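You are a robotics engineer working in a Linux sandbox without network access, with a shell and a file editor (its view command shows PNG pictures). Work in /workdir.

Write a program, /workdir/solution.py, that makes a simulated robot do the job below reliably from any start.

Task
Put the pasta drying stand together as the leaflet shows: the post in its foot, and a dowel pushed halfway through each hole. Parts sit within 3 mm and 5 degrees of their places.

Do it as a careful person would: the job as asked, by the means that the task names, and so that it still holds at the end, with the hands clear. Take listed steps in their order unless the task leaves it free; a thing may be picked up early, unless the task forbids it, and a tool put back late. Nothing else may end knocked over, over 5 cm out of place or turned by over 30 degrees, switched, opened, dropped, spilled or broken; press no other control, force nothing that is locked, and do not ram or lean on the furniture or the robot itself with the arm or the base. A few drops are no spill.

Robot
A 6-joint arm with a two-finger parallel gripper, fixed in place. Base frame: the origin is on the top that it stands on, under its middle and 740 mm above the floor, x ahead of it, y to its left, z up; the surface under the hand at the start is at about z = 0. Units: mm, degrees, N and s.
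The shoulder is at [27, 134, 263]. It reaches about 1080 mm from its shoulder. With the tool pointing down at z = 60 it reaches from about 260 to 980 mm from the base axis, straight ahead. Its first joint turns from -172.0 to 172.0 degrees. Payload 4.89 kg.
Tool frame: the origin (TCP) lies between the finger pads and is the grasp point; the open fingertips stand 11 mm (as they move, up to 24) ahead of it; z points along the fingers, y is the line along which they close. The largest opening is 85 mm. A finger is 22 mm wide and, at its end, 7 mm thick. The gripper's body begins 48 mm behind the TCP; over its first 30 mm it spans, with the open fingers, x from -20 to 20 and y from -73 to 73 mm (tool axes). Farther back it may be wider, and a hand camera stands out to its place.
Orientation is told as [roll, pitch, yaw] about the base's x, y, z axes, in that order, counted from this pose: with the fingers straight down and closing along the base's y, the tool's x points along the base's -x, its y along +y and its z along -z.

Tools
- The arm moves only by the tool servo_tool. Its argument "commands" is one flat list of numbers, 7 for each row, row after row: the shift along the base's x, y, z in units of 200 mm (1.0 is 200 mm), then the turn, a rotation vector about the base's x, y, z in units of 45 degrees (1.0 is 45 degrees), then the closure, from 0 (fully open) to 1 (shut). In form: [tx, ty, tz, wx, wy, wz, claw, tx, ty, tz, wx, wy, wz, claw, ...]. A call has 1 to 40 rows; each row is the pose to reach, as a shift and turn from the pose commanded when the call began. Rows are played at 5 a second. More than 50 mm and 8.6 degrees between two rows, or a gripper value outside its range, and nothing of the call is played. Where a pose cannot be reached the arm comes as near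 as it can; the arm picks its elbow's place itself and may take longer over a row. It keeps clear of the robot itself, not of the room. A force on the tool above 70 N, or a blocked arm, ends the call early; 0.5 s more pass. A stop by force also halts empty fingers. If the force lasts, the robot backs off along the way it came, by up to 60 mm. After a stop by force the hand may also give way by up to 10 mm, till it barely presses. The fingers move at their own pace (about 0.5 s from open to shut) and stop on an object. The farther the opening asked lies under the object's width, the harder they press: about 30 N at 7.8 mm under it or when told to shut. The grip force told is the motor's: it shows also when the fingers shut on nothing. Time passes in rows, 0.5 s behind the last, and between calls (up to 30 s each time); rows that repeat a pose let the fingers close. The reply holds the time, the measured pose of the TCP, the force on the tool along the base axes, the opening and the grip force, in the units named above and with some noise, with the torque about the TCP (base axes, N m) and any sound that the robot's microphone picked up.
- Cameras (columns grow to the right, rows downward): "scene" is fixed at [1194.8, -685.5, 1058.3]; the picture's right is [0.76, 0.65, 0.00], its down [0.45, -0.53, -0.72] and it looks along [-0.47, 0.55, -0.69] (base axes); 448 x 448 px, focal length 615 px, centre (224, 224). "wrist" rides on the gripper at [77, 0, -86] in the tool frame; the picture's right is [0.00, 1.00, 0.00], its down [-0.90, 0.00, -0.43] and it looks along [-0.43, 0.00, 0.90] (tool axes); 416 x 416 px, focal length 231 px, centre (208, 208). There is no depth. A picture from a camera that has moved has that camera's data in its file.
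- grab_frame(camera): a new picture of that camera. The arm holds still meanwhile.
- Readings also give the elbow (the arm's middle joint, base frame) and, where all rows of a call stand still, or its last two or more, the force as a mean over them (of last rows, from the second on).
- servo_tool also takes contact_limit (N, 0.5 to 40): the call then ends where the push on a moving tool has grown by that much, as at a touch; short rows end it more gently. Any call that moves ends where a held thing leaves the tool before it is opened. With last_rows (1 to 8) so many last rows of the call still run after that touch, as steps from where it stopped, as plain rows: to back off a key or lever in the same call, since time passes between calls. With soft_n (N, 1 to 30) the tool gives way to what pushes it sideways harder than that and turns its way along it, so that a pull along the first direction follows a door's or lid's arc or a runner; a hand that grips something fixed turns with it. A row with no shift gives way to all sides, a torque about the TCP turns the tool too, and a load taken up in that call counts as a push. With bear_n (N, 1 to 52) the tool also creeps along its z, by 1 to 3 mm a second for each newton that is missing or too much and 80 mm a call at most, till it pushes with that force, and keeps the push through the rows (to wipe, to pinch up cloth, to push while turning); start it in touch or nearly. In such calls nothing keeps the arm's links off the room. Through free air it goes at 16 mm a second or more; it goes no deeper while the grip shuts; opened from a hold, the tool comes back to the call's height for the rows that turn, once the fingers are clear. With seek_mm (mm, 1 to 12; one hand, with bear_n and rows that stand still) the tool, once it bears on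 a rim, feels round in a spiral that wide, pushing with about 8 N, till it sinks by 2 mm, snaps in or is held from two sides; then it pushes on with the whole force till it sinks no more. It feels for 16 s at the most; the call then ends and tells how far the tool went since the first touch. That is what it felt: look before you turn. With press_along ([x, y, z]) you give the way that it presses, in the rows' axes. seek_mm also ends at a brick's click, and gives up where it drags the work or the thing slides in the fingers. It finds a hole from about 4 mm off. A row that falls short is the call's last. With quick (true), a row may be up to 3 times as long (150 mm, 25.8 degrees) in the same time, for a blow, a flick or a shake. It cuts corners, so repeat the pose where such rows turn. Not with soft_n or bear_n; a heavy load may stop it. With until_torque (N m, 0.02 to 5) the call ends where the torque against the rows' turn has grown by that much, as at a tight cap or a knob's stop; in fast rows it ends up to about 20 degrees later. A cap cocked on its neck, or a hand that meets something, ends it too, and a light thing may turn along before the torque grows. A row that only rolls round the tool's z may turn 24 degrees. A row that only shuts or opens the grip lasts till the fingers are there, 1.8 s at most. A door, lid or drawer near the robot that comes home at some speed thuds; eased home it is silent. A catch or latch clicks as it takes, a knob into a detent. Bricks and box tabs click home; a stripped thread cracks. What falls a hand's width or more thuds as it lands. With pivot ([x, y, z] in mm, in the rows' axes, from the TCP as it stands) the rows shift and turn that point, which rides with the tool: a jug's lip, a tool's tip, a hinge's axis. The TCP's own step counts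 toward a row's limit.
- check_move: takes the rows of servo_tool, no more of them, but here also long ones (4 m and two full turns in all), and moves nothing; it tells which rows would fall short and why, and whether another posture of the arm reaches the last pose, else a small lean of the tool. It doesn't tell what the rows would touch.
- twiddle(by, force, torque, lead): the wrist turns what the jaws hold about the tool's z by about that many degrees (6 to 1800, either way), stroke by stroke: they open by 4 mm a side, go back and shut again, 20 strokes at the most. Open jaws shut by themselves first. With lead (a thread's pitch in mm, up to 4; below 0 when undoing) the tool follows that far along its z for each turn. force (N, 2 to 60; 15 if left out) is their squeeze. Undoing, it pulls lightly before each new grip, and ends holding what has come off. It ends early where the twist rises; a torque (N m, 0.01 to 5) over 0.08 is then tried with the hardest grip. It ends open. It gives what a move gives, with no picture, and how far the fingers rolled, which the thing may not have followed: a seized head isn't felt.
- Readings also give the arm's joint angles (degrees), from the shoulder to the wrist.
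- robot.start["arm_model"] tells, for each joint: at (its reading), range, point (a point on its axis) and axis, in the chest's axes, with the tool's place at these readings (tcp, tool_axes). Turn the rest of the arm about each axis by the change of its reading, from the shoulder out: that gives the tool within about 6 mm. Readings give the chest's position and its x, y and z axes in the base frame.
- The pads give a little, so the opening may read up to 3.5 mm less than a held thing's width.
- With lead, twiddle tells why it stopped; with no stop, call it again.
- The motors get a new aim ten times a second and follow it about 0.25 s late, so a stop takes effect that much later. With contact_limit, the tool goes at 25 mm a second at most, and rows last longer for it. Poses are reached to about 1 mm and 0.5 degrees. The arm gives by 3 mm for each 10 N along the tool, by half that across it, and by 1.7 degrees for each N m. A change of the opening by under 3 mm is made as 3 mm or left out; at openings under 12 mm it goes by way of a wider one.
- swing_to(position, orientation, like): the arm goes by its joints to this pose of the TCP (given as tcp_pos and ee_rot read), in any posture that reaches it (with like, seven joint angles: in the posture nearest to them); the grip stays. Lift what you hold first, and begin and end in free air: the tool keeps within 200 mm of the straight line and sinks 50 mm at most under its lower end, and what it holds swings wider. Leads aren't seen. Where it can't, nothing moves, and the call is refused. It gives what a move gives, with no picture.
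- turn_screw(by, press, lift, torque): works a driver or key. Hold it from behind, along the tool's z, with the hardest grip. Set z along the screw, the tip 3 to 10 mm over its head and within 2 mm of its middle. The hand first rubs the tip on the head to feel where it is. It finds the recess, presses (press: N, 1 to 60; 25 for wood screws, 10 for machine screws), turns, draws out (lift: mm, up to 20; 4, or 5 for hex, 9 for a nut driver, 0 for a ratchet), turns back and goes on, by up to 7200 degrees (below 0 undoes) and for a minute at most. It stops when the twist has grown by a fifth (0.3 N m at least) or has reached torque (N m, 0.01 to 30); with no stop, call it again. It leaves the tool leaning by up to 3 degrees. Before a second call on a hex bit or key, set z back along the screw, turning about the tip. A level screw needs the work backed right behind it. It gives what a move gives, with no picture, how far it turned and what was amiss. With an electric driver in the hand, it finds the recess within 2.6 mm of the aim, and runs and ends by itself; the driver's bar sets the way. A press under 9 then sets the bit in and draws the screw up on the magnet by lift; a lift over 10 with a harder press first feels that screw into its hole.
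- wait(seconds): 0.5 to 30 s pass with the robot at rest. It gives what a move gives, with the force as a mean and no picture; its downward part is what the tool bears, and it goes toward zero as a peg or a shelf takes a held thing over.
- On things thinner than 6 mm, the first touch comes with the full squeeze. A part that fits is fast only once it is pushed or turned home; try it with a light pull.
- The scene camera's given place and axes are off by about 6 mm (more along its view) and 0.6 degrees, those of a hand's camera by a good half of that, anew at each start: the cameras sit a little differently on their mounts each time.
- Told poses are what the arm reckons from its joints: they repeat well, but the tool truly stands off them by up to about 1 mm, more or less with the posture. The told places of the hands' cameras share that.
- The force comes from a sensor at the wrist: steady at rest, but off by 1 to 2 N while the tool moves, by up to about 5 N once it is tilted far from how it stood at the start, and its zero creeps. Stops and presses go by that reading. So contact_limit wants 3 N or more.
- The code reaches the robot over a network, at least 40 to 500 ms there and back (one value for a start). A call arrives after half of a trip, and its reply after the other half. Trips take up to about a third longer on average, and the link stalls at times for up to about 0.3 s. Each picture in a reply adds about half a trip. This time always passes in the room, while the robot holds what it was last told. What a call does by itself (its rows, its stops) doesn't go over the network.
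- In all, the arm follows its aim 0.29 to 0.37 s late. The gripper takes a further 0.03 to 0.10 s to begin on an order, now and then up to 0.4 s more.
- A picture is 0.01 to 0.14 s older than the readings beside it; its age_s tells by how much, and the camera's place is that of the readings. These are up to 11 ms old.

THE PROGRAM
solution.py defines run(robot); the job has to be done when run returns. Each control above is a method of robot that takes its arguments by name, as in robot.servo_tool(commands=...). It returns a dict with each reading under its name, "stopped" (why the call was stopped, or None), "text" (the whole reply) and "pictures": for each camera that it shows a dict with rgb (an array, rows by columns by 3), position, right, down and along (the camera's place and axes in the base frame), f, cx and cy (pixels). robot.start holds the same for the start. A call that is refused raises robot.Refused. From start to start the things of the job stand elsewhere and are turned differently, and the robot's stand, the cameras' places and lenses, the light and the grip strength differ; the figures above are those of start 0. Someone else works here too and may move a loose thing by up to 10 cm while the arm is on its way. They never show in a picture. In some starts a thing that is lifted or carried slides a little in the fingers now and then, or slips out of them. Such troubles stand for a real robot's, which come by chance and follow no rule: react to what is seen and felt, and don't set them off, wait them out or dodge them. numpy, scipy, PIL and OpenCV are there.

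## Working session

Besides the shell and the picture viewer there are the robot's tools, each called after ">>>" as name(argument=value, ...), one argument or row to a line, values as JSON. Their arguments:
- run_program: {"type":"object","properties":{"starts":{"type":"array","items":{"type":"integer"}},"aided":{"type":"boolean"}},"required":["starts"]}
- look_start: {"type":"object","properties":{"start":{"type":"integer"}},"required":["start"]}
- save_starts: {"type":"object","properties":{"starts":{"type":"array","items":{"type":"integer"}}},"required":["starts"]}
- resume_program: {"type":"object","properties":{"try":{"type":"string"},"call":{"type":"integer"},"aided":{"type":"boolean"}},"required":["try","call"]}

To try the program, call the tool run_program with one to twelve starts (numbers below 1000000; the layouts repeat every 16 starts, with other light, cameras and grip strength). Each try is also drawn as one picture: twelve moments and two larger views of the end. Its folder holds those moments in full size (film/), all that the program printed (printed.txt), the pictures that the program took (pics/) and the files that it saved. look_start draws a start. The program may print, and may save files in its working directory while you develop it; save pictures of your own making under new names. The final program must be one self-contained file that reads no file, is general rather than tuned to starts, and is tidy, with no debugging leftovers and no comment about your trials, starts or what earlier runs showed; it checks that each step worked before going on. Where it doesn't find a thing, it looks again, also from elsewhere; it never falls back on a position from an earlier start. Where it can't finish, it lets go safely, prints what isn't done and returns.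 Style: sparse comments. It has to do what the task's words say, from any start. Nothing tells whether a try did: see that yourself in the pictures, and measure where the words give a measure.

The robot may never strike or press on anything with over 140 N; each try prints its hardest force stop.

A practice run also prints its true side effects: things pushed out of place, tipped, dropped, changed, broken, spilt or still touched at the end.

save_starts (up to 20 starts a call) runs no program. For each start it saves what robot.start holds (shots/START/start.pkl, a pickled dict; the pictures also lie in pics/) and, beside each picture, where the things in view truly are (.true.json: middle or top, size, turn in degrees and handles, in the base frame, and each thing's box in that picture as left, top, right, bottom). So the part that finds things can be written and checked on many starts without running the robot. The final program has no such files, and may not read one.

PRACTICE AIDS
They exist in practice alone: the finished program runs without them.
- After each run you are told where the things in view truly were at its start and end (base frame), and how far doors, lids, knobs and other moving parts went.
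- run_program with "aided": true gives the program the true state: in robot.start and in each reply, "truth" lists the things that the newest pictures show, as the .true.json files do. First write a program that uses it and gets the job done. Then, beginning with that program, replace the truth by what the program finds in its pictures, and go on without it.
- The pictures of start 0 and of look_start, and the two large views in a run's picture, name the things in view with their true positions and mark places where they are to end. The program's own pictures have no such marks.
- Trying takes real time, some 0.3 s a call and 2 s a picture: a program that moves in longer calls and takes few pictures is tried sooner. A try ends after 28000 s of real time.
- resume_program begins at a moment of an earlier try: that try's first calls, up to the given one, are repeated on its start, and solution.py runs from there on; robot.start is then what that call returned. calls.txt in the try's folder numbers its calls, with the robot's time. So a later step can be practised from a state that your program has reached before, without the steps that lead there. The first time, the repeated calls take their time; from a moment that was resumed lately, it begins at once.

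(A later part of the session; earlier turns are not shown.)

```bash
cd /workdir && ls && wc -l src/*.py && cat src/p7_job.py
```

```text
__pycache__
build.sh
collect.py
dbg.py
dev.py
ed.py
feas.py
full.py
lay.py
lib0.py
logs.py
m004.pkl
m1.npy
m1.py
m2.npy
m2.py
mont.py
offs.py
ov.py
pics
pushes.py
runs
s1.txt
s2.txt
shots
showlog.py
sim.py
solution.py
src
start0
stub.py
summ.py
t_14.py
t_a.py
t_aim.py
t_b.py
t_c.py
t_cl.py
t_coarse.py
t_col.py
t_d.py
t_dist.py
t_e.py
t_ends.py
t_fd.py
t_fd2.py
t_fe.py
t_feat.py
t_fit.py
t_hd.py
t_held.py
t_l7.py
t_meas.py
t_meas2.py
t_mr.py
t_pose.py
t_post.py
t_route.py
t_show.py
t_six.py
t_six2.py
t_six3.py
t_so.py
t_spine.py
t_sv.py
t_wall.py
t_x.py
truthlib.py
view
vis0.py
   93 src/p0_head.py
   57 src/p1_kin.py
  146 src/p2_room.py
  142 src/p3_view.py
  134 src/p4_find.py
  236 src/p5_fit.py
  144 src/p6_arm.py
  747 src/p7_job.py
 1699 total


def rod_frame(T, flip):
    """A frame with x along a rod, or against it, and z as nearly upward as can be."""
    x = T[:3, 2] * (-1 if flip else 1)
    y = unit(np.cross(Z if abs(x[2]) < 0.9 else X, x))
    return np.column_stack([x, y, np.cross(x, y)])


def dowel_in(hole, depth, pitch=0.0, roll=0.0, yaw=0.0):
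    """A dowel on the x axis of a hole's frame, its tip this far past the post's axis and dipping by pitch."""
    line_frame = hole @ pose(rotation=turn(yaw * Z) @ turn(pitch * Y) @ turn(roll * X))
    return line_frame @ lying((depth - DOWEL_HALF) * X, 0)


def droop(offset):
    """How far a dowel that sits off the middle of its hole tips over, in degrees."""
    return 1.5 * np.sign(offset) * (abs(offset) > POST_R)


def seated_dowel(k, offset):
    """The pose in the post's frame of a dowel that lies in hole k."""
    return dowel_in(shifted(hole_pose(k), -0.3 * Z), DOWEL_HALF + offset, droop(offset))


def dowel_hold(lean, tip, ahead=15.0):
    """A dowel's pose in the tool frame, with its tip this far from the fingers."""
    R = hand_turn(0, lean)
    return inverse(pose(-ahead * R[:, 2], R)) @ lying((tip - DOWEL_HALF) * X, 0)


def force_limit(height):
    """A level push at this height that neither slides nor tips the stand."""
    return min(1.5, 290 / height)


class Job:
    # Ways to hold a dowel: the tool's lean, the length ahead of the fingers, how near they can come to the post's axis.
    GRIPS = ((25, 178, 48), (20, 145, 55), (12, 105, 70))
    EASY_ROLLS, STEEP_ROLLS = (0, 8, -8, 16, -16), (24, -24, 32, -32, 40, -40)
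    SHOULDER_SWEEP = 232.0
    # The height of the post's pivot in the socket, and its play there in degrees.
    PIVOT_Z, PLAY = 15.0, 2.0

    def __init__(self, robot):
        self.arm = Arm(robot)
        self.room = self.arm.room
        self.foot = self.post = self.clutter = self.way_back = None
        self.seated = False
        self.loose = []
        self.filled = {}

    def persist(self, name, step, *args, tries=5):
        for self.arm.failures in range(tries):
            try:
                step(*args)
                self.arm.failures = 0
                return True
            except Trouble as trouble:
                print("%s: %s" % (name, trouble))
                self.let_go()
        self.arm.failures = 0
        return False

    def note_obstacles(self, filled=None):
        upright = self.post is not None and self.post[2, 2] > 0.9
        self.room.rods = [(*rod_ends(self.post, POST_HALF - 15), POST_R)] if upright else []
        self.room.rods += [(*rod_ends(self.post @ seated_dowel(*entry), DOWEL_HALF), DOWEL_R)
                           for entry in (self.filled if filled is None else filled).items()]

    # Finding things

    def rise(self, middle):
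        arm = self.arm
        up = max(0.0, 380 - arm.goal[2, 3]) * Z
        for inward in (0, 0.3, 0.6):
            T = shifted(arm.goal, up + inward * up[2] * unit((middle - arm.goal[:3, 3]) * (1, 1, 0)))
            if self.room.clearance(arm.kin.solve(T), arm.width)[0] > 12:
                break
        arm.slide(T, step=40)

    def look_down(self, q1, radius, yaw):
        """A picture from high up, with the first joint as near to q1 as is free."""
        arm = self.arm
        for q1 in np.linspace(max(q1, -103), max(arm.joints[0], -103), 12):
            position = arm.kin.base * (1, 1, 0) + radius * heading(q1) + arm.kin.side_wrist * heading(q1 + 90) + 480 * Z
            T = pose(position, hand_turn(q1 + yaw, -10))
            if self.room.clearance(arm.kin.solve(T), arm.width)[0] > 50:
                arm.travel(T)
                break
        view = arm.look()
        view.set_mount(arm.mount, 14)
        return view

    def look_round(self, middle):
        arm = self.arm
        way = (middle - arm.kin.base)[:2]
        q1 = azimuth(way) - np.degrees(np.arcsin(min(1, arm.kin.side_wrist / np.linalg.norm(way))))
        arm.set_opening(FULL_OPENING)
        return [self.look_down(q1 + arm.room.random.uniform(-5, 5) * arm.failures, radius, yaw + arm.whim() / 3)
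                for radius, yaw in ((520, 135), (720, 45), (720, -45), (520, -135))]

    def find_layout(self):
        """Finds the foot, the post, the leaflet and the wall. Returns the views that show them."""
        arm, room = self.arm, self.room
        scene = arm.overview()
        middle = scene.point_at(scene.centre, 0)
        score, foot = spot_foot([scene], middle, 700)
        middle = foot if score > 0.5 else middle
        self.rise(middle)
        views = [self.look_down(arm.joints[0], radius, yaw) for radius, yaw in ((470, 95), (560, 150))]
        if room.leaflet is None:
            room.leaflet = find_leaflet(views, arm.kin.base)
        views += self.look_round(middle)
        score, middle = spot_foot(views, middle, 600)
        if score < 0.6:
            raise Trouble("the foot was not found")
        mount, self.foot, _ = fit_mount(views, arm.mount, middle)
        for view in views:
            view.set_mount(mount, 14)
        leaflet, self.post = find_leaflet(views, middle), find_post(views, middle, 800)
        if leaflet is None or self.post is None:
            raise Trouble("the leaflet or the post was not found")
        room.leaflet, room.wall, room.ceiling = leaflet, spot_wall(views, middle, leaflet), room.CLUTTER
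        self.note_obstacles()
        return views

    def survey(self):
        """Finds the parts and what stands in the way, and learns how the hand's camera sits."""
        for _ in range(3):
            views = self.find_layout()
            if not self.make_room():
                break
        self.calibrate()
        for view in views:
            view.set_mount(self.arm.mount, 4)
        middle = self.foot[:3, 3]
        self.loose, self.clutter = spot_dowels(views, middle, 800), spot_grey(views, middle, 520)

    def make_room(self):
        """Eases the leaflet back if its corner stands in the way of the arm's shoulder; False if it does not."""
        arm, room = self.arm, self.room
        radii = np.linalg.norm((place(room.leaflet, LEAFLET_TOP) - arm.kin.base)[:, :2], axis=1)
        if radii.min() > self.SHOULDER_SWEEP - 5:
            return False
        back, options = room.leaflet[:3, 1], []
        for along, lean, yaw, roll in itertools.product((150, 125, 100, 70), (15, 25), (0, 25, -25), np.arange(-45, 46, 9)):
            R = hand_turn(azimuth(back) + yaw, lean, roll)
            point = place(room.leaflet, (along * (-1, 1)[np.argmin(radii)], 65, 110))
            touch = pose(point - fingertip(0) * R[:, 2], R)
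            way = [shifted(touch, 40 * Z - 40 * back), shifted(touch, -35 * back)]
            options.append((room.work_cost(way, 0) + (150 - along + abs(yaw)) / 5 + abs(roll) / 9, way + [touch]))
        way = cheapest(options, lambda way: arm.can_travel(way[0], 0))
        if way is None:
            raise Trouble("the leaflet is in the way of the arm")
        arm.set_opening(0)
        arm.travel(way[0])
        arm.slide(way[1])
        arm.slide(shifted(way[2], min(55, self.SHOULDER_SWEEP - radii.min() - 4) * back), step=5, contact_limit=15)
        arm.slide(way[0])
        arm.set_opening(FULL_OPENING)
        return True

    def calibrate(self):
        arm = self.arm
        middle, views = self.foot[:3, 3] * (1, 1, 0), []
        out = azimuth(middle - arm.kin.base)
        for yaw, lean, distance, spot in ((-110, -10, 330, (0, 0.25)), (-80, 0, 300, (0.5, -0.3)), (-50, 15, 230, (0, -0.4)),
                                          (-10, -30, 300, (-0.5, -0.3)), (30, -10, 200, (0, -0.4)), (60, -20, 300, (0.5, -0.4)),
                                          (100, 12, 300, (-0.5, -0.3)), (130, -25, 320, (0, 0.25))):
            try:
                views.append(arm.look_at(middle + FOOT_TOP * Z, distance + np.array([0, 60, 130]),
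                                         out + yaw + np.array([-15, 0, 15]), (lean, -10), spot))
            except Trouble:
                continue
        if len(views) < 5:
            raise Trouble("too few views of the foot")
        mount, foot, share = fit_mount(views, arm.mount, spot_foot(views, middle, 250)[1])
        if share < 0.85:
            raise Trouble("the views of the foot disagree")
        arm.mount, self.foot = mount, foot

    def locate_foot(self, view):
        """Follows the foot in a view; True if it has moved."""
        model = DISC if self.seated else FOOT
        foot, share = fit_resting(model, [view], self.foot, (5, 3, 2), roll=0 if self.seated else 3)
        if share < 0.6:
            middle = spot_foot([view], self.foot[:3, 3], 280)[1]
            middle = fit_resting(DISC, [view], level_pose(middle, 0), (10, 6, 3))[0][:3, 3]
            foot, share = fit_resting(model, [view], spot_socket([view], middle), (4, 2, 2), roll=5)
            if share < 0.5:
                raise Trouble("the foot was not found")
        moved = np.linalg.norm((foot - self.foot)[:2, 3])
        if moved > 2 or abs(turn_between(self.foot, foot)[2]) > 2.5:
            self.foot = foot
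        return moved > 5

    # Taking and letting go

    def take(self, grasp, lift, width):
        arm = self.arm
        arm.slide(drawn_back(grasp, 35))
        if not arm.slide(grasp, step=5, contact_limit=6):
            raise Trouble("the fingers met something")
        opening = arm.opening
        arm.set_opening(0)
        if abs(arm.width - width + 1) > 3:
            raise Trouble("the fingers closed on nothing, or on something else")
        self.way_back = ([grasp] + lift, opening)
        if not arm.slide(*lift, step=12):
            raise Trouble("it did not come up")

    def release(self, opening, distance=60):
        arm = self.arm
        arm.set_opening(opening)
        arm.load = self.way_back = None
        ways = [drawn_back(arm.goal, distance), shifted(arm.goal, distance * Z), drawn_back(arm.goal, distance / 3)]
        free = [T for T in ways if self.room.work_cost([arm.goal, T], opening) < np.inf]
        arm.slide((free + ways[-1:])[0], step=15)

    def let_go(self):
        """Lays down what is held where it came from, and gets the fingers clear."""
        arm = self.arm
        if self.way_back is not None and arm.width > 5:
            way, opening = self.way_back
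            try:
                arm.travel(way[-1])
            except Trouble:
                way = [shifted(arm.goal, -arm.goal[2, 3] * Z)]
            arm.slide(*way[::-1], step=5, contact_limit=4)
            self.release(opening)
        elif arm.opening < FULL_OPENING:
            self.release(max(arm.opening, arm.width + 14))

    def grip_in_place(self, options, opening):
        """Shuts the fingers at the end of the cheapest way, which begins with two poses. Returns that way."""
        arm = self.arm
        way = cheapest(options, lambda way: arm.can_travel(way[0], opening))
        if way is None:
            raise Trouble("no way to reach it")
        arm.set_opening(opening)
        arm.travel(way[0])
        if not arm.slide(way[1], step=5, contact_limit=3):
            raise Trouble("the fingers met something")
        arm.set_opening(0)
        return way

    # The post

    def locate_post(self):
        for _ in range(3):
            if self.post is not None:
                self.note_obstacles()
                middle = self.post[:3, 3]
                self.arm.set_opening(FULL_OPENING)
                if self.post[2, 2] > 0.9:
                    view = self.arm.look_at(middle + 20 * Z, (290, 350, 430), leans=(25, 15, 35, 0))
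                else:
                    view = self.arm.look_at(middle, (270, 330, 420), leans=(-10, -25, 5))
                self.post = find_post([view], middle, 300)
                if self.post is not None:
                    self.note_obstacles()
                    return view
            self.post = find_post(self.look_round(self.foot[:3, 3]), self.foot[:3, 3], 800)
        raise Trouble("the post was not found")

    def seat_for(self, held):
        """The cheapest tool pose that has the held post in the socket, and its cost."""
        options = []
        for yaw in (0, 90, 180, 270):
            T = level_pose(np.append(self.foot[:2, 3], SEAT_Z), azimuth(self.foot[:3, 0]) + yaw) @ inverse(held)
            way = [shifted(T, 75 * Z), T, drawn_back(T, 60)]
            effort = self.room.effort(self.arm.joints, np.nan_to_num(self.arm.kin.solve(T)[0]))
            options.append((self.room.work_cost(way, 50) + effort / 200, T))
        return min(options, key=lambda pair: pair[0])

    def post_grasps(self, things):
        """(cost, grasp) for each way to get the fingers round the post, cheapest first. Best is a lean to the knob."""
        post, options = self.post, []
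        standing = post[2, 2] > 0.9
        things = things[rod_distance(things, *(rod_ends(post, POST_HALF) * (1, 1, 0) + [0 * Z, Z])) > POST_R + 2]
        things = things[np.linalg.norm((things - post[:3, 3])[:, :2], axis=1) < 220]
        things = np.vstack([things + z * Z for z in (8, 18, 28)])
        for along, slant, yaw, roll in itertools.product((40, 20, 0, 60, -25, 85, -55, -90), (45, 35, 25, 12, -5, -22, -40),
                                                         (0, 180), np.arange(0, 360, 20) if standing else np.arange(-21, 22, 7)):
            lean = slant if yaw else -slant
            grasp = grip_pose(place(post, along * Z), rod_frame(post, False) @ hand_turn(yaw, lean, roll), 8, 46)
            if grasp is not None and lean < 30:
                cost = abs(along - 20) / 8 + max(0, abs(along) - 50) / 3 + (45 - abs(slant)) / 2 + yaw / 30
                cost += 6 * max(0, 6 - finger_gap(grasp, 46, things)) + (0 if standing else abs(roll) / 2)
                options.append((cost + self.arm.whim(), grasp))
        return sorted(options, key=lambda pair: pair[0])

    def handy_place(self, things, held):
        """A tool pose that lays the held post on free table, where it is easily taken again, or None."""
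        room, options = self.room, []
        steps, near = np.arange(-360, 361, 30), cKDTree(things[:, :2])
        for x, y, yaw in itertools.product(steps, steps, range(0, 360, 20)):
            post = pose(self.foot[:3, 3] + (x, y, POST_R), turn(yaw * Z) @ self.post[:3, :3])
< truncated lines 380-548 >
...0, -90), (0, 15, -15, 30, -30)):
            R = hand_turn(azimuth(self.post[:3, 2]) + flip, lean)
            grasp = pose(np.append(self.foot[:2, 3], SEAT_Z + KNOB) - 16 * R[:, 2], R)
            way = [drawn_back(grasp, 45), grasp]
            options.append((self.room.work_cost(way, 60) + abs(lean) / 2 + arm.whim(), way))
        self.grip_in_place(options, 60)
        self.release(60)

    # The dowels

    def hole_frame(self, k, side):
        hole = self.post @ hole_pose(k)
        return level_pose(hole[:3, 3], azimuth(hole[:3, 0]) + side)

    def aim_pose(self, k, held, side, roll):
        """The tool pose from which the camera sees the hole just over the dowel's tip."""
        eye = place(inverse(held), self.arm.mount[:3, 3])
        drop = 15 - 43 * np.hypot(*eye[:2]) / (DOWEL_HALF - eye[2])
        return dowel_in(shifted(self.hole_frame(k, side), -drop * Z), -60, self.PLAY, roll) @ inverse(held)

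    def plan_insertion(self, k, held, depth, start=None):
        """(side, roll) from which a dowel held like this can be brought to that depth, or None."""
        load, options = rod_spheres(held, DOWEL_HALF, DOWEL_R), []
        for side, roll in itertools.product((0, 180), (0, 12, -12, 24, -24)):
            end = dowel_in(self.hole_frame(k, side), depth, self.PLAY, roll) @ inverse(held)
            way = [self.aim_pose(k, held, side, roll), end, drawn_back(end, 60)]
            options.append((self.room.work_cost(way, 10, load) + abs(roll) / 2 + self.arm.whim(), (side, roll)))
        return cheapest(options, lambda entry: self.arm.can_travel(self.aim_pose(k, held, *entry), 10, load, start))

    def pick_options(self, dowel, lean, tip, rolls):
        """(cost, (grasp, the dowel's pose in the tool frame, the way up)) for each free way to take a dowel."""
        arm, room = self.arm, self.room
        others = [np.linspace(*rod_ends(T, DOWEL_HALF), 40) for T in self.loose if np.linalg.norm((T - dowel)[:3, 3]) > 15]
        for flip, roll in itertools.product((False, True), rolls):
            R = rod_frame(dowel, flip)
            point = dowel[:3, 3] + (DOWEL_HALF - tip) * R[:, 0]
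            floor = REST_SPINE if point[2] > 15 and abs(roll) < 30 else 1.5
            grasp = grip_pose(point, R @ hand_turn(0, lean, roll), 15, NARROW, floor)
            if grasp is None or finger_gap(grasp, NARROW, np.reshape(others, (-1, 3))) < DOWEL_R + 2:
                continue
            held = dowel_hold(lean, tip, (point - grasp[:3, 3]) @ grasp[:3, 2])
            above = arm.kin.solve(drawn_back(grasp, 55))[0]
            gap = room.clearance(above, NARROW)[0]
            cost = room.work_cost([drawn_back(grasp, 55), grasp], NARROW) if gap > 6 else np.inf
            if cost < np.inf:
                cost += max(0, 25 - gap) + abs(roll) + room.effort(arm.joints, above) / 150 + arm.whim()
                out = R[:, 0] * np.sign(R[:, 0] @ (point - arm.kin.base)) * (1, 1, 0)
                for draw, height in itertools.product((0, 50, 100), (75, 45)):
                    lift = [shifted(grasp, draw * a * out + b * Z) for a, b in ((0, 22), (1, 24), (1, height))]
                    extra = room.work_cost(lift, 10, rod_spheres(held, DOWEL_HALF, DOWEL_R))
                    if extra < np.inf:
                        yield cost + extra + draw / 20 - height / 10, (grasp, held, lift)

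    def hardest_first(self, dowels):
        """The dowels, led by those for which a full stand would leave the fewest grips."""
        self.note_obstacles(dict.fromkeys(range(len(HOLES)), 0))
        ease = [sum(any(self.pick_options(T, lean, tip, self.EASY_ROLLS)) for lean, tip, _ in self.GRIPS)
                + self.arm.whim() / 6 for T in dowels]
        self.note_obstacles()
        return [dowels[i] for i in np.argsort(ease, kind="stable")]

    def plan_dowel(self, k, dowels):
        """(grasp, hold, way up, way into the hole, depth allowed) for the first dowel that can be brought to hole k."""
        ways = [(*grip, self.EASY_ROLLS) for grip in self.GRIPS] + [(*grip, self.STEEP_ROLLS) for grip in self.GRIPS[:0:-1]]
        for dowel, (lean, tip, nearest, rolls) in itertools.product(dowels, ways):
            pick = cheapest(self.pick_options(dowel, lean, tip, rolls),
                            lambda pick: self.arm.can_travel(drawn_back(pick[0], 55), NARROW))
            entry = pick and self.plan_insertion(k, pick[1], tip - nearest, pick[2][-1])
            if entry:
                return (*pick, entry, tip - nearest)
        return None

    def locate_dowel(self, k):
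        """The plan for a loose dowel that has just been seen from close by."""
        arm, searched = self.arm, 0
        arm.set_opening(FULL_OPENING)
        while searched < 3:
            plan = self.plan_dowel(k, self.hardest_first(self.loose))
            if plan is None:
                views, searched = self.look_round(self.foot[:3, 3]), searched + 1
                self.loose = [T for z in (REST_Z, DOWEL_R) for T in spot_dowels(views, self.foot[:3, 3], 850, z)]
                continue
            middle = (plan[0] @ plan[1])[:3, 3]
            view = arm.look_at(middle, (320, 390, 470))
            view.hide([place(self.post, shape) for shape in self.stand_shapes()] + [box_corners(*PLATE.T)], 4)
            seen = sorted(find_dowels(view, middle, 280), key=lambda T: np.linalg.norm(T[:3, 3] - middle))
            self.loose = [T for T in self.loose if np.linalg.norm(T[:3, 3] - middle) > 15
                          and all(rod_distance(T[:3, 3], *rod_ends(S, DOWEL_HALF)) > 25 for S in seen)]
            self.loose += seen
            plan = self.plan_dowel(k, seen)
            if plan is not None:
                return plan
            searched += 0.5
        raise Trouble("no loose dowel was found within reach")

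    def push(self, hole, held, roll, depth, end):
        """Slides the held dowel through the hole in short steps, giving way where it binds. Returns the depth reached.
        The post leans with the dowel's drag, so the dowel dips as much and overshoots by the post's play."""
        arm, sense = self.arm, np.sign(end - depth)
        stop = end + sense * (hole[2, 3] - self.PIVOT_Z) * np.radians(self.PLAY)
        slants = [(self.PLAY, 0), (self.PLAY, 0), (3.2, 0), (0.8, 0), (self.PLAY, 1.8), (self.PLAY, -1.8)]

        def tool(depth, pitch, yaw):
            return dowel_in(hole, depth, sense * pitch, roll, yaw) @ inverse(held)

        zero = arm.force()
        arm.slide(tool(depth, *slants[0]), step=4)
        while depth != stop:
            step = 10 if depth < 30 else 16
            ahead = stop if abs(stop - depth) <= step + 2 else depth + sense * step
            free = arm.slide(tool(ahead, *slants[0]), step=step / 2)
            if arm.width < 5:
                return depth
            felt = (arm.force() - zero) @ hole[:3, :3]
            if depth > 0:
                hole = hole @ pose((0, 0.8, 0.8) * np.clip(felt - np.clip(felt, -0.4, 0.4), -1, 1))
            if free and -sense * felt[0] < force_limit(hole[2, 3]):
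                depth = ahead
                continue
            if depth < -5 or len(slants) == 1:
                arm.slide(tool(depth, *slants[0]), step=5)
                return depth
            slants.pop(0)
            arm.slide(tool(depth, *slants[0]), step=4)
        arm.slide(tool(end, 0, slants[0][1]), step=4)
        return end

    def look_at_held_dowel(self, view, held):
        """The dowel's pose. A slide along it can be told from a tilt only where its rear end shows too."""
        T = view.tool @ held
        frame = pose(place(view.tool, 15 * Z), T[:3, :3])
        both_ends = view.sample(view.log, view.pixels(place(T, -(DOWEL_HALF + 4) * Z)))[1]
        guesses = [turned(T, tilt * frame[:3, 1], frame[:3, 3]) @ pose(slip * Z)
                   for tilt in (0, -3, 3, -6, 6, -10) for slip in ((0, -4, 4, -8, 8) if both_ends else (0,))]
        spread = (0.1, 0.5, 2 if both_ends else 0.05, 0.3, 2, 0.01)
        dowel, share = fit_any(HELD_DOWEL, [view], guesses, frame, spread, (10, 5, 3, 2), 0.75)
        if share < 0.55:
            raise Trouble("the dowel has shifted in the fingers")
        return dowel

    def aim(self, k, held, side, roll):
        """Holds the dowel before hole k and measures both in one picture. Returns the hole's frame and the hold."""
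        arm = self.arm
        arm.travel(self.aim_pose(k, held, side, roll))
        view = arm.look()
        dowel = self.look_at_held_dowel(view, held)
        view.hide([place(dowel, DOWEL_SHAPE)], 3)
        pivot = pose(np.append(self.foot[:2, 3], self.PIVOT_Z), self.hole_frame(k, side)[:3, :3])
        post, _ = fit(SEATED_POST, [view], self.post, pivot, (0.05, 1, 1, 0.5, 0.02, 0.05), (7, 4, 2))
        hole = level_pose((post @ hole_pose(k))[:3, 3], azimuth(pivot[:3, 0]))
        return hole if shows_hole(view, hole) else None, inverse(view.tool) @ dowel

    def take_dowel(self, k):
        """Returns the dowel's pose in the tool frame, the way into hole k and the depth that it allows."""
        arm = self.arm
        grasp, held, lift, entry, reach = self.locate_dowel(k)
        dowel = grasp @ held
        arm.set_opening(NARROW)
        arm.travel(drawn_back(grasp, 55))
        frame = level_pose(dowel[:3, 3], azimuth(dowel[:3, 2]))
        seen, share = fit(HELD_DOWEL, [arm.look()], dowel, frame, (0.1, 5, 0.3, 0.01, 0.1, 1), (8, 4, 2))
        shift = (seen - dowel)[:3, 3] * (1, 1, 0)
        if share < 0.5 or np.linalg.norm(shift) > 8:
            raise Trouble("the dowel is not where it was")
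        self.take(shifted(grasp, shift), [shifted(T, shift) for T in lift], 2 * DOWEL_R)
        arm.load = rod_spheres(held, DOWEL_HALF, DOWEL_R)
        return dowel, held, entry, reach

    def insert_dowel(self, k):
        arm = self.arm
        dowel, held, (side, roll), reach = self.take_dowel(k)
        end = reach - 5 if reach < DOWEL_HALF else DOWEL_HALF
        for dy, dz in ((0, 0), (0, 0), (0, -2.5), (0, 2.5), (2, 0), (-2, 0)):
            hole, held = self.aim(k, held, side, roll)
            if hole is None:
                self.check_stand(k)
                side, roll = self.plan_insertion(k, held, reach) or (side, roll)
                continue
            hole = hole @ pose((0, dy, dz))
            arm.slide(dowel_in(hole, -24, self.PLAY, roll) @ inverse(held), step=12)
            depth = self.push(hole, held, roll, -24, end)
            if depth > 25:
                break
            if arm.width < 5:
                raise Trouble("the dowel slipped out of the fingers")
            arm.slide(*[dowel_in(hole, d, -1.5, roll) @ inverse(held) for d in (depth - 4, -25, -60)], step=6)
        else:
            raise Trouble("the dowel did not go into the hole")
        self.loose = [T for T in self.loose if np.linalg.norm((T - dowel)[:3, 3]) > 15]
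        self.leave_dowel(k, side, depth)

    def leave_dowel(self, k, side, depth):
        self.release(NARROW)
        self.filled[k] = (depth - DOWEL_HALF) * (1 if side == 0 else -1)
        self.note_obstacles()

    def measure_dowel(self, k, views, span=20):
        """Learns how far off the middle the dowel in hole k sits; False if its ends were not seen."""
        hole = self.post @ hole_pose(k)
        dowel = self.post @ seated_dowel(k, self.filled[k])
        dowel = fit(DOWEL, views, dowel, hole, (0.01, 0.1, 0.1, 0.01, 0.05, 0.5), (2.5, 2))[0]
        shift, ends = find_ends(views, dowel, span)
        if ends >= 0.5:
            self.filled[k] += shift
            self.note_obstacles()
        return ends >= 0.5

    def shift_dowel(self, k):
        """Takes the dowel in hole k by one end and slides it to the middle."""
        options, nearest = [], 95 if k < max(self.filled) else 55
        for side, lean, tip, roll in itertools.product((0, 180), (20, 5), (240, 215, 190), (0, 12, -12, 24, -24)):
            hole, off = self.hole_frame(k, side), self.filled[k] * (1 if side == 0 else -1)
            held, depth = dowel_hold(lean, tip), DOWEL_HALF + off
            grasp = dowel_in(hole, depth, droop(off), roll) @ inverse(held)
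            end = dowel_in(hole, DOWEL_HALF, 0, roll) @ inverse(held)
            if tip - max(depth, DOWEL_HALF) > nearest:
                cost = self.room.work_cost([drawn_back(grasp, 50), grasp, end, drawn_back(end, 50)], NARROW)
                cost += abs(roll) / 2 + (240 - tip) / 10 + 3 * (off > 0) + self.arm.whim()
                options.append((cost, (drawn_back(grasp, 50), grasp, (hole, held, roll, depth), side)))
        *_, slide, side = self.grip_in_place(options, NARROW)
        if self.arm.width < 5:
            raise Trouble("the fingers closed on nothing")
        self.leave_dowel(k, side, self.push(*slide, DOWEL_HALF))

    def check_dowel(self, k):
        if self.measure_dowel(k, self.check_stand(k)):
            return
        views = self.check_stand(k, k)
        if not self.measure_dowel(k, views, 110):
            sides = [DOWEL.edges(view, self.post @ seated_dowel(k, self.filled[k]), 2)[3] for view in views]
            if np.concatenate(sides).mean() < 0.35:
                del self.filled[k]
            raise Trouble("the dowel was not seen in its hole")

    def centre_dowel(self, k):
        for _ in range(5):
            self.check_dowel(k)
            if abs(self.filled[k]) < 1.5:
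                return
            self.shift_dowel(k)
        raise Trouble("the dowel does not stay centred")

    def fill_hole(self, k):
        if k not in self.filled:
            self.insert_dowel(k)
        self.centre_dowel(k)

    def finish(self):
        for _ in range(3):
            views = self.check_stand(1, 1)
            if self.tilt() > 0.7:
                self.straighten_post()
                continue
            off = [k for k in self.filled if not self.measure_dowel(k, views) or abs(self.filled[k]) > 1.7]
            if not off:
                return
            for k in off:
                self.shift_dowel(k) if abs(self.filled[k]) > 1.7 else self.centre_dowel(k)
        raise Trouble("the stand does not stay true")

    def do(self):
        """Returns what is not done."""
        if not self.persist("looking round", self.survey, tries=3):
            return ["everything"]
        if not self.persist("post", self.seat_post, tries=7):
            return ["the post", "all dowels"]
        undone = ["dowel %d" % (k + 1) for k in range(len(HOLES)) if not self.persist("dowel %d" % (k + 1), self.fill_hole, k)]
        if not self.persist("last check", self.finish, tries=3):
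            undone.append("the last check")
        return undone


def run(robot):
    job = Job(robot)
    try:
        undone = job.do()
    except robot.Refused as refusal:
        undone = ["the rest of the job (%s)" % refusal]
    job.let_go()
    print("Not done: " + ", ".join(undone) if undone else "The stand is assembled.")
```

```bash
cd /workdir && sed -n 250,435p src/p7_job.py
```

```text
    def locate_post(self):
        for _ in range(3):
            if self.post is not None:
                self.note_obstacles()
                middle = self.post[:3, 3]
                self.arm.set_opening(FULL_OPENING)
                if self.post[2, 2] > 0.9:
                    view = self.arm.look_at(middle + 20 * Z, (290, 350, 430), leans=(25, 15, 35, 0))
                else:
                    view = self.arm.look_at(middle, (270, 330, 420), leans=(-10, -25, 5))
                self.post = find_post([view], middle, 300)
                if self.post is not None:
                    self.note_obstacles()
                    return view
            self.post = find_post(self.look_round(self.foot[:3, 3]), self.foot[:3, 3], 800)
        raise Trouble("the post was not found")

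    def seat_for(self, held):
        """The cheapest tool pose that has the held post in the socket, and its cost."""
        options = []
        for yaw in (0, 90, 180, 270):
            T = level_pose(np.append(self.foot[:2, 3], SEAT_Z), azimuth(self.foot[:3, 0]) + yaw) @ inverse(held)
            way = [shifted(T, 75 * Z), T, drawn_back(T, 60)]
            effort = self.room.effort(self.arm.joints, np.nan_to_num(self.arm.kin.solve(T)[0]))
            options.append((self.room.work_cost(way, 50) + effort / 200, T))
        return min(options, key=lambda pair: pair[0])

    def post_grasps(self, things):
        """(cost, grasp) for each way to get the fingers round the post, cheapest first. Best is a lean to the knob."""
        post, options = self.post, []
        standing = post[2, 2] > 0.9
        things = things[rod_distance(things, *(rod_ends(post, POST_HALF) * (1, 1, 0) + [0 * Z, Z])) > POST_R + 2]
        things = things[np.linalg.norm((things - post[:3, 3])[:, :2], axis=1) < 220]
        things = np.vstack([things + z * Z for z in (8, 18, 28)])
        for along, slant, yaw, roll in itertools.product((40, 20, 0, 60, -25, 85, -55, -90), (45, 35, 25, 12, -5, -22, -40),
                                                         (0, 180), np.arange(0, 360, 20) if standing else np.arange(-21, 22, 7)):
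            lean = slant if yaw else -slant
            grasp = grip_pose(place(post, along * Z), rod_frame(post, False) @ hand_turn(yaw, lean, roll), 8, 46)
            if grasp is not None and lean < 30:
                cost = abs(along - 20) / 8 + max(0, abs(along) - 50) / 3 + (45 - abs(slant)) / 2 + yaw / 30
                cost += 6 * max(0, 6 - finger_gap(grasp, 46, things)) + (0 if standing else abs(roll) / 2)
                options.append((cost + self.arm.whim(), grasp))
        return sorted(options, key=lambda pair: pair[0])

    def handy_place(self, things, held):
        """A tool pose that lays the held post on free table, where it is easily taken again, or None."""
        room, options = self.room, []
        steps, near = np.arange(-360, 361, 30), cKDTree(things[:, :2])
        for x, y, yaw in itertools.product(steps, steps, range(0, 360, 20)):
            post = pose(self.foot[:3, 3] + (x, y, POST_R), turn(yaw * Z) @ self.post[:3, :3])
            axis = np.linspace(*rod_ends(post, POST_HALF), 15)
            gap = near.query(axis[:, :2], distance_upper_bound=70)[0].min()
            if (gap > 38 and place(inverse(room.wall), axis)[:, 1].min() > 100 - TABLE_DEPTH
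                    and room.fixed_distances(np.vstack([axis, axis + 30 * Z])).min() > 38):
                again = [grip_pose(place(post, 30 * Z), rod_frame(post, False) @ hand_turn(0, lean), 8, 46)
                         for lean in (-35, -12)]
                costs = [room.work_cost([drawn_back(T, 80), T, lifted(T)], 46) for T in [post @ inverse(held)] + again]
                cost = costs[0] + min(costs[1], costs[2] + 8) + max(0, 60 - gap) + np.hypot(x, y) / 50 + abs(wrap(yaw)) / 30
                options.append((cost + self.arm.whim(), post @ inverse(held)))
        return cheapest(options, lambda T: self.arm.can_travel(lifted(T), 34, rod_spheres(held, POST_HALF, POST_R)))

    def plan_post(self, view):
        """A grasp of the post, and None if it suits the foot, or else a tool pose that lays the post down elsewhere."""
        things = [self.clutter, spot_grey([view], self.post[:3, 3], 220), self.foot[:3, 3] + FOOT_R * heading(np.arange(360.0))]
        things = np.vstack(things + [np.linspace(*rod_ends(T, DOWEL_HALF), 60) for T in self.loose]) * (1, 1, 0)
        self.room.rods, direct, free = [], (60, None), []
        for cost, grasp in self.post_grasps(things):
            if cost < direct[0]:
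                cost += self.room.work_cost([drawn_back(grasp, 80), grasp, lifted(grasp)], 46)
                free.append((cost, grasp))
            if cost < direct[0]:
                direct = min(direct, (cost + self.seat_for(inverse(grasp) @ self.post)[0], grasp), key=lambda pair: pair[0])
        grasp, aside = direct[1], None
        if grasp is None and self.post[2, 2] < 0.9:
            grasp = cheapest(free, lambda grasp: self.arm.can_travel(drawn_back(grasp, 80), 46))
            aside = None if grasp is None else self.handy_place(things, inverse(grasp) @ self.post)
        self.note_obstacles()
        if direct[1] is None and aside is None:
            raise Trouble("no way to take the post")
        return grasp, aside

    def take_post(self):
        """Returns the post's pose in the tool frame."""
        arm = self.arm
        for _ in range(3):
            view = self.locate_post()
            grasp, aside = self.plan_post(view)
            held = inverse(grasp) @ self.post
            arm.set_opening(46 if self.post[2, 2] < 0.9 else 60)
            arm.travel(drawn_back(grasp, 80))
            near = arm.look()
            post, share = fit_resting(POST, [near], self.post, (6, 3, 2), roll=3)
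            if share < 0.45 or np.linalg.norm((post - self.post)[:3, 3]) > 8:
                raise Trouble("the post is not where it was")
            self.post = fit(POST, [view, near], post, post, (1, 1, 1, 0.3, 0.3, 3), (3, 2))[0]
            grasp = self.post @ inverse(held)
            self.room.rods = []
            self.take(grasp, [lifted(grasp)], 2 * POST_R)
            arm.load = rod_spheres(held, POST_HALF, POST_R)
            if aside is None:
                return held
            arm.travel(lifted(aside))
            self.post, self.way_back = aside @ held, ([aside, lifted(aside)], 46)
            self.let_go()
        raise Trouble("the post lies awkwardly")

    def look_at_held_post(self, view, held):
        """The hold as the picture shows it. Unless the post has slid, only its roll is taken from there."""
        T = view.tool @ held
        frame, spread = pose(view.tool[:3, 3], T[:3, :3]), (2, 2, 4, 2, 2, 4)
        slid = [turned(T, tilt * view.tool[:3, 1], frame[:3, 3]) @ pose(slip * Z)
                for tilt in (0, 4, -4) for slip in (0, -6, 6, -12, 12)]
        (seen, share), other = (fit_any(POST, [view], guesses, frame, spread, (14, 7, 4, 2)) for guesses in (slid[:1], slid))
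        if other[1] > share + 0.1:
            seen, share = other
        if share < 0.3:
            raise Trouble("the post has shifted in the fingers")
        view.hide([place(seen, shape) for shape in POST.solids], 3)
        if np.linalg.norm(rod_ends(seen, POST_HALF) - rod_ends(T, POST_HALF), axis=1).max() < 5.5:
            seen = T @ level_pose((0, 0, 0), turn_between(T, seen) @ T[:3, 2])
        return inverse(view.tool) @ seen

    def wriggle(self, seat):
        """Twists the post to and fro on the socket, ever wider, until it sinks."""
        arm = self.arm

        def twist(*angles):
            arm.bear([turned(arm.goal, angle * Z, self.foot[:3, 3]) for angle in angles], 7)
            return arm.tool[2, 3]

        top = twist(0, 0, 0)
        for swing in (2, -4, 6, -8, 10, -12, 6):
            if twist(*np.linspace(0, swing, abs(swing) + 1), swing) < max(top - 3, seat[2, 3] + 3):
                twist(*np.sign(swing) * np.array([0, -0.5, -1, -1, -1.5, -2, -2, -1.5, -1, -1, -1, -1]))
                return

    def lower_post(self, seat):
        """Lowers the tenon into the socket, feeling for it if need be; True if the post's shoulder rests on the foot."""
        arm = self.arm
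        arm.slide(shifted(seat, 45 * Z))
        if arm.slide(shifted(seat, -15 * Z), step=2.5, contact_limit=4):
            return False
        touch = arm.tool[2, 3]
        for feel in ("twist", "seek", "twist", None):
            if abs(arm.tool[2, 3] - seat[2, 3]) < 5 or arm.tool[2, 3] < touch - 18:
                return True
            if feel == "twist":
                self.wriggle(seat)
            elif feel == "seek":
                arm.bear([arm.goal] * 5, 9, seek_mm=6)
        return False

    def seat_post(self):
        arm = self.arm
        held = self.take_post()
        for miss in range(6):
            if miss % 2 == 0:
                view = arm.look_at(self.foot[:3, 3] + FOOT_TOP * Z, (300, 360, 440), leans=(-25, -10, 5))
                held = self.look_at_held_post(view, held)
                self.locate_foot(view)
            cost, seat = self.seat_for(held)
            if cost == np.inf:
                raise Trouble("no way to bring the post to the foot")
            target = seat @ held
            arm.travel(shifted(seat, 60 * Z))
            held = self.look_at_held_post(arm.look(), held)
            if self.lower_post(target @ inverse(held)):
                break
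            arm.slide(shifted(seat, 60 * Z))
        else:
            raise Trouble("the tenon did not go into the socket")
        self.release(52)
        self.post, self.seated = target, True
        self.note_obstacles()
        try:
            self.check_stand(0, 3)
        except Trouble:
            self.seated = False
            raise

    def check_stand(self, *holes):
        """Looks down on the stand, once across each of these holes, and measures the foot and the post. Returns the views."""
        arm, views = self.arm, []
        arm.set_opening(FULL_OPENING if arm.load is None else 0)
        for k in holes:
            hole = self.post @ hole_pose(k)
```

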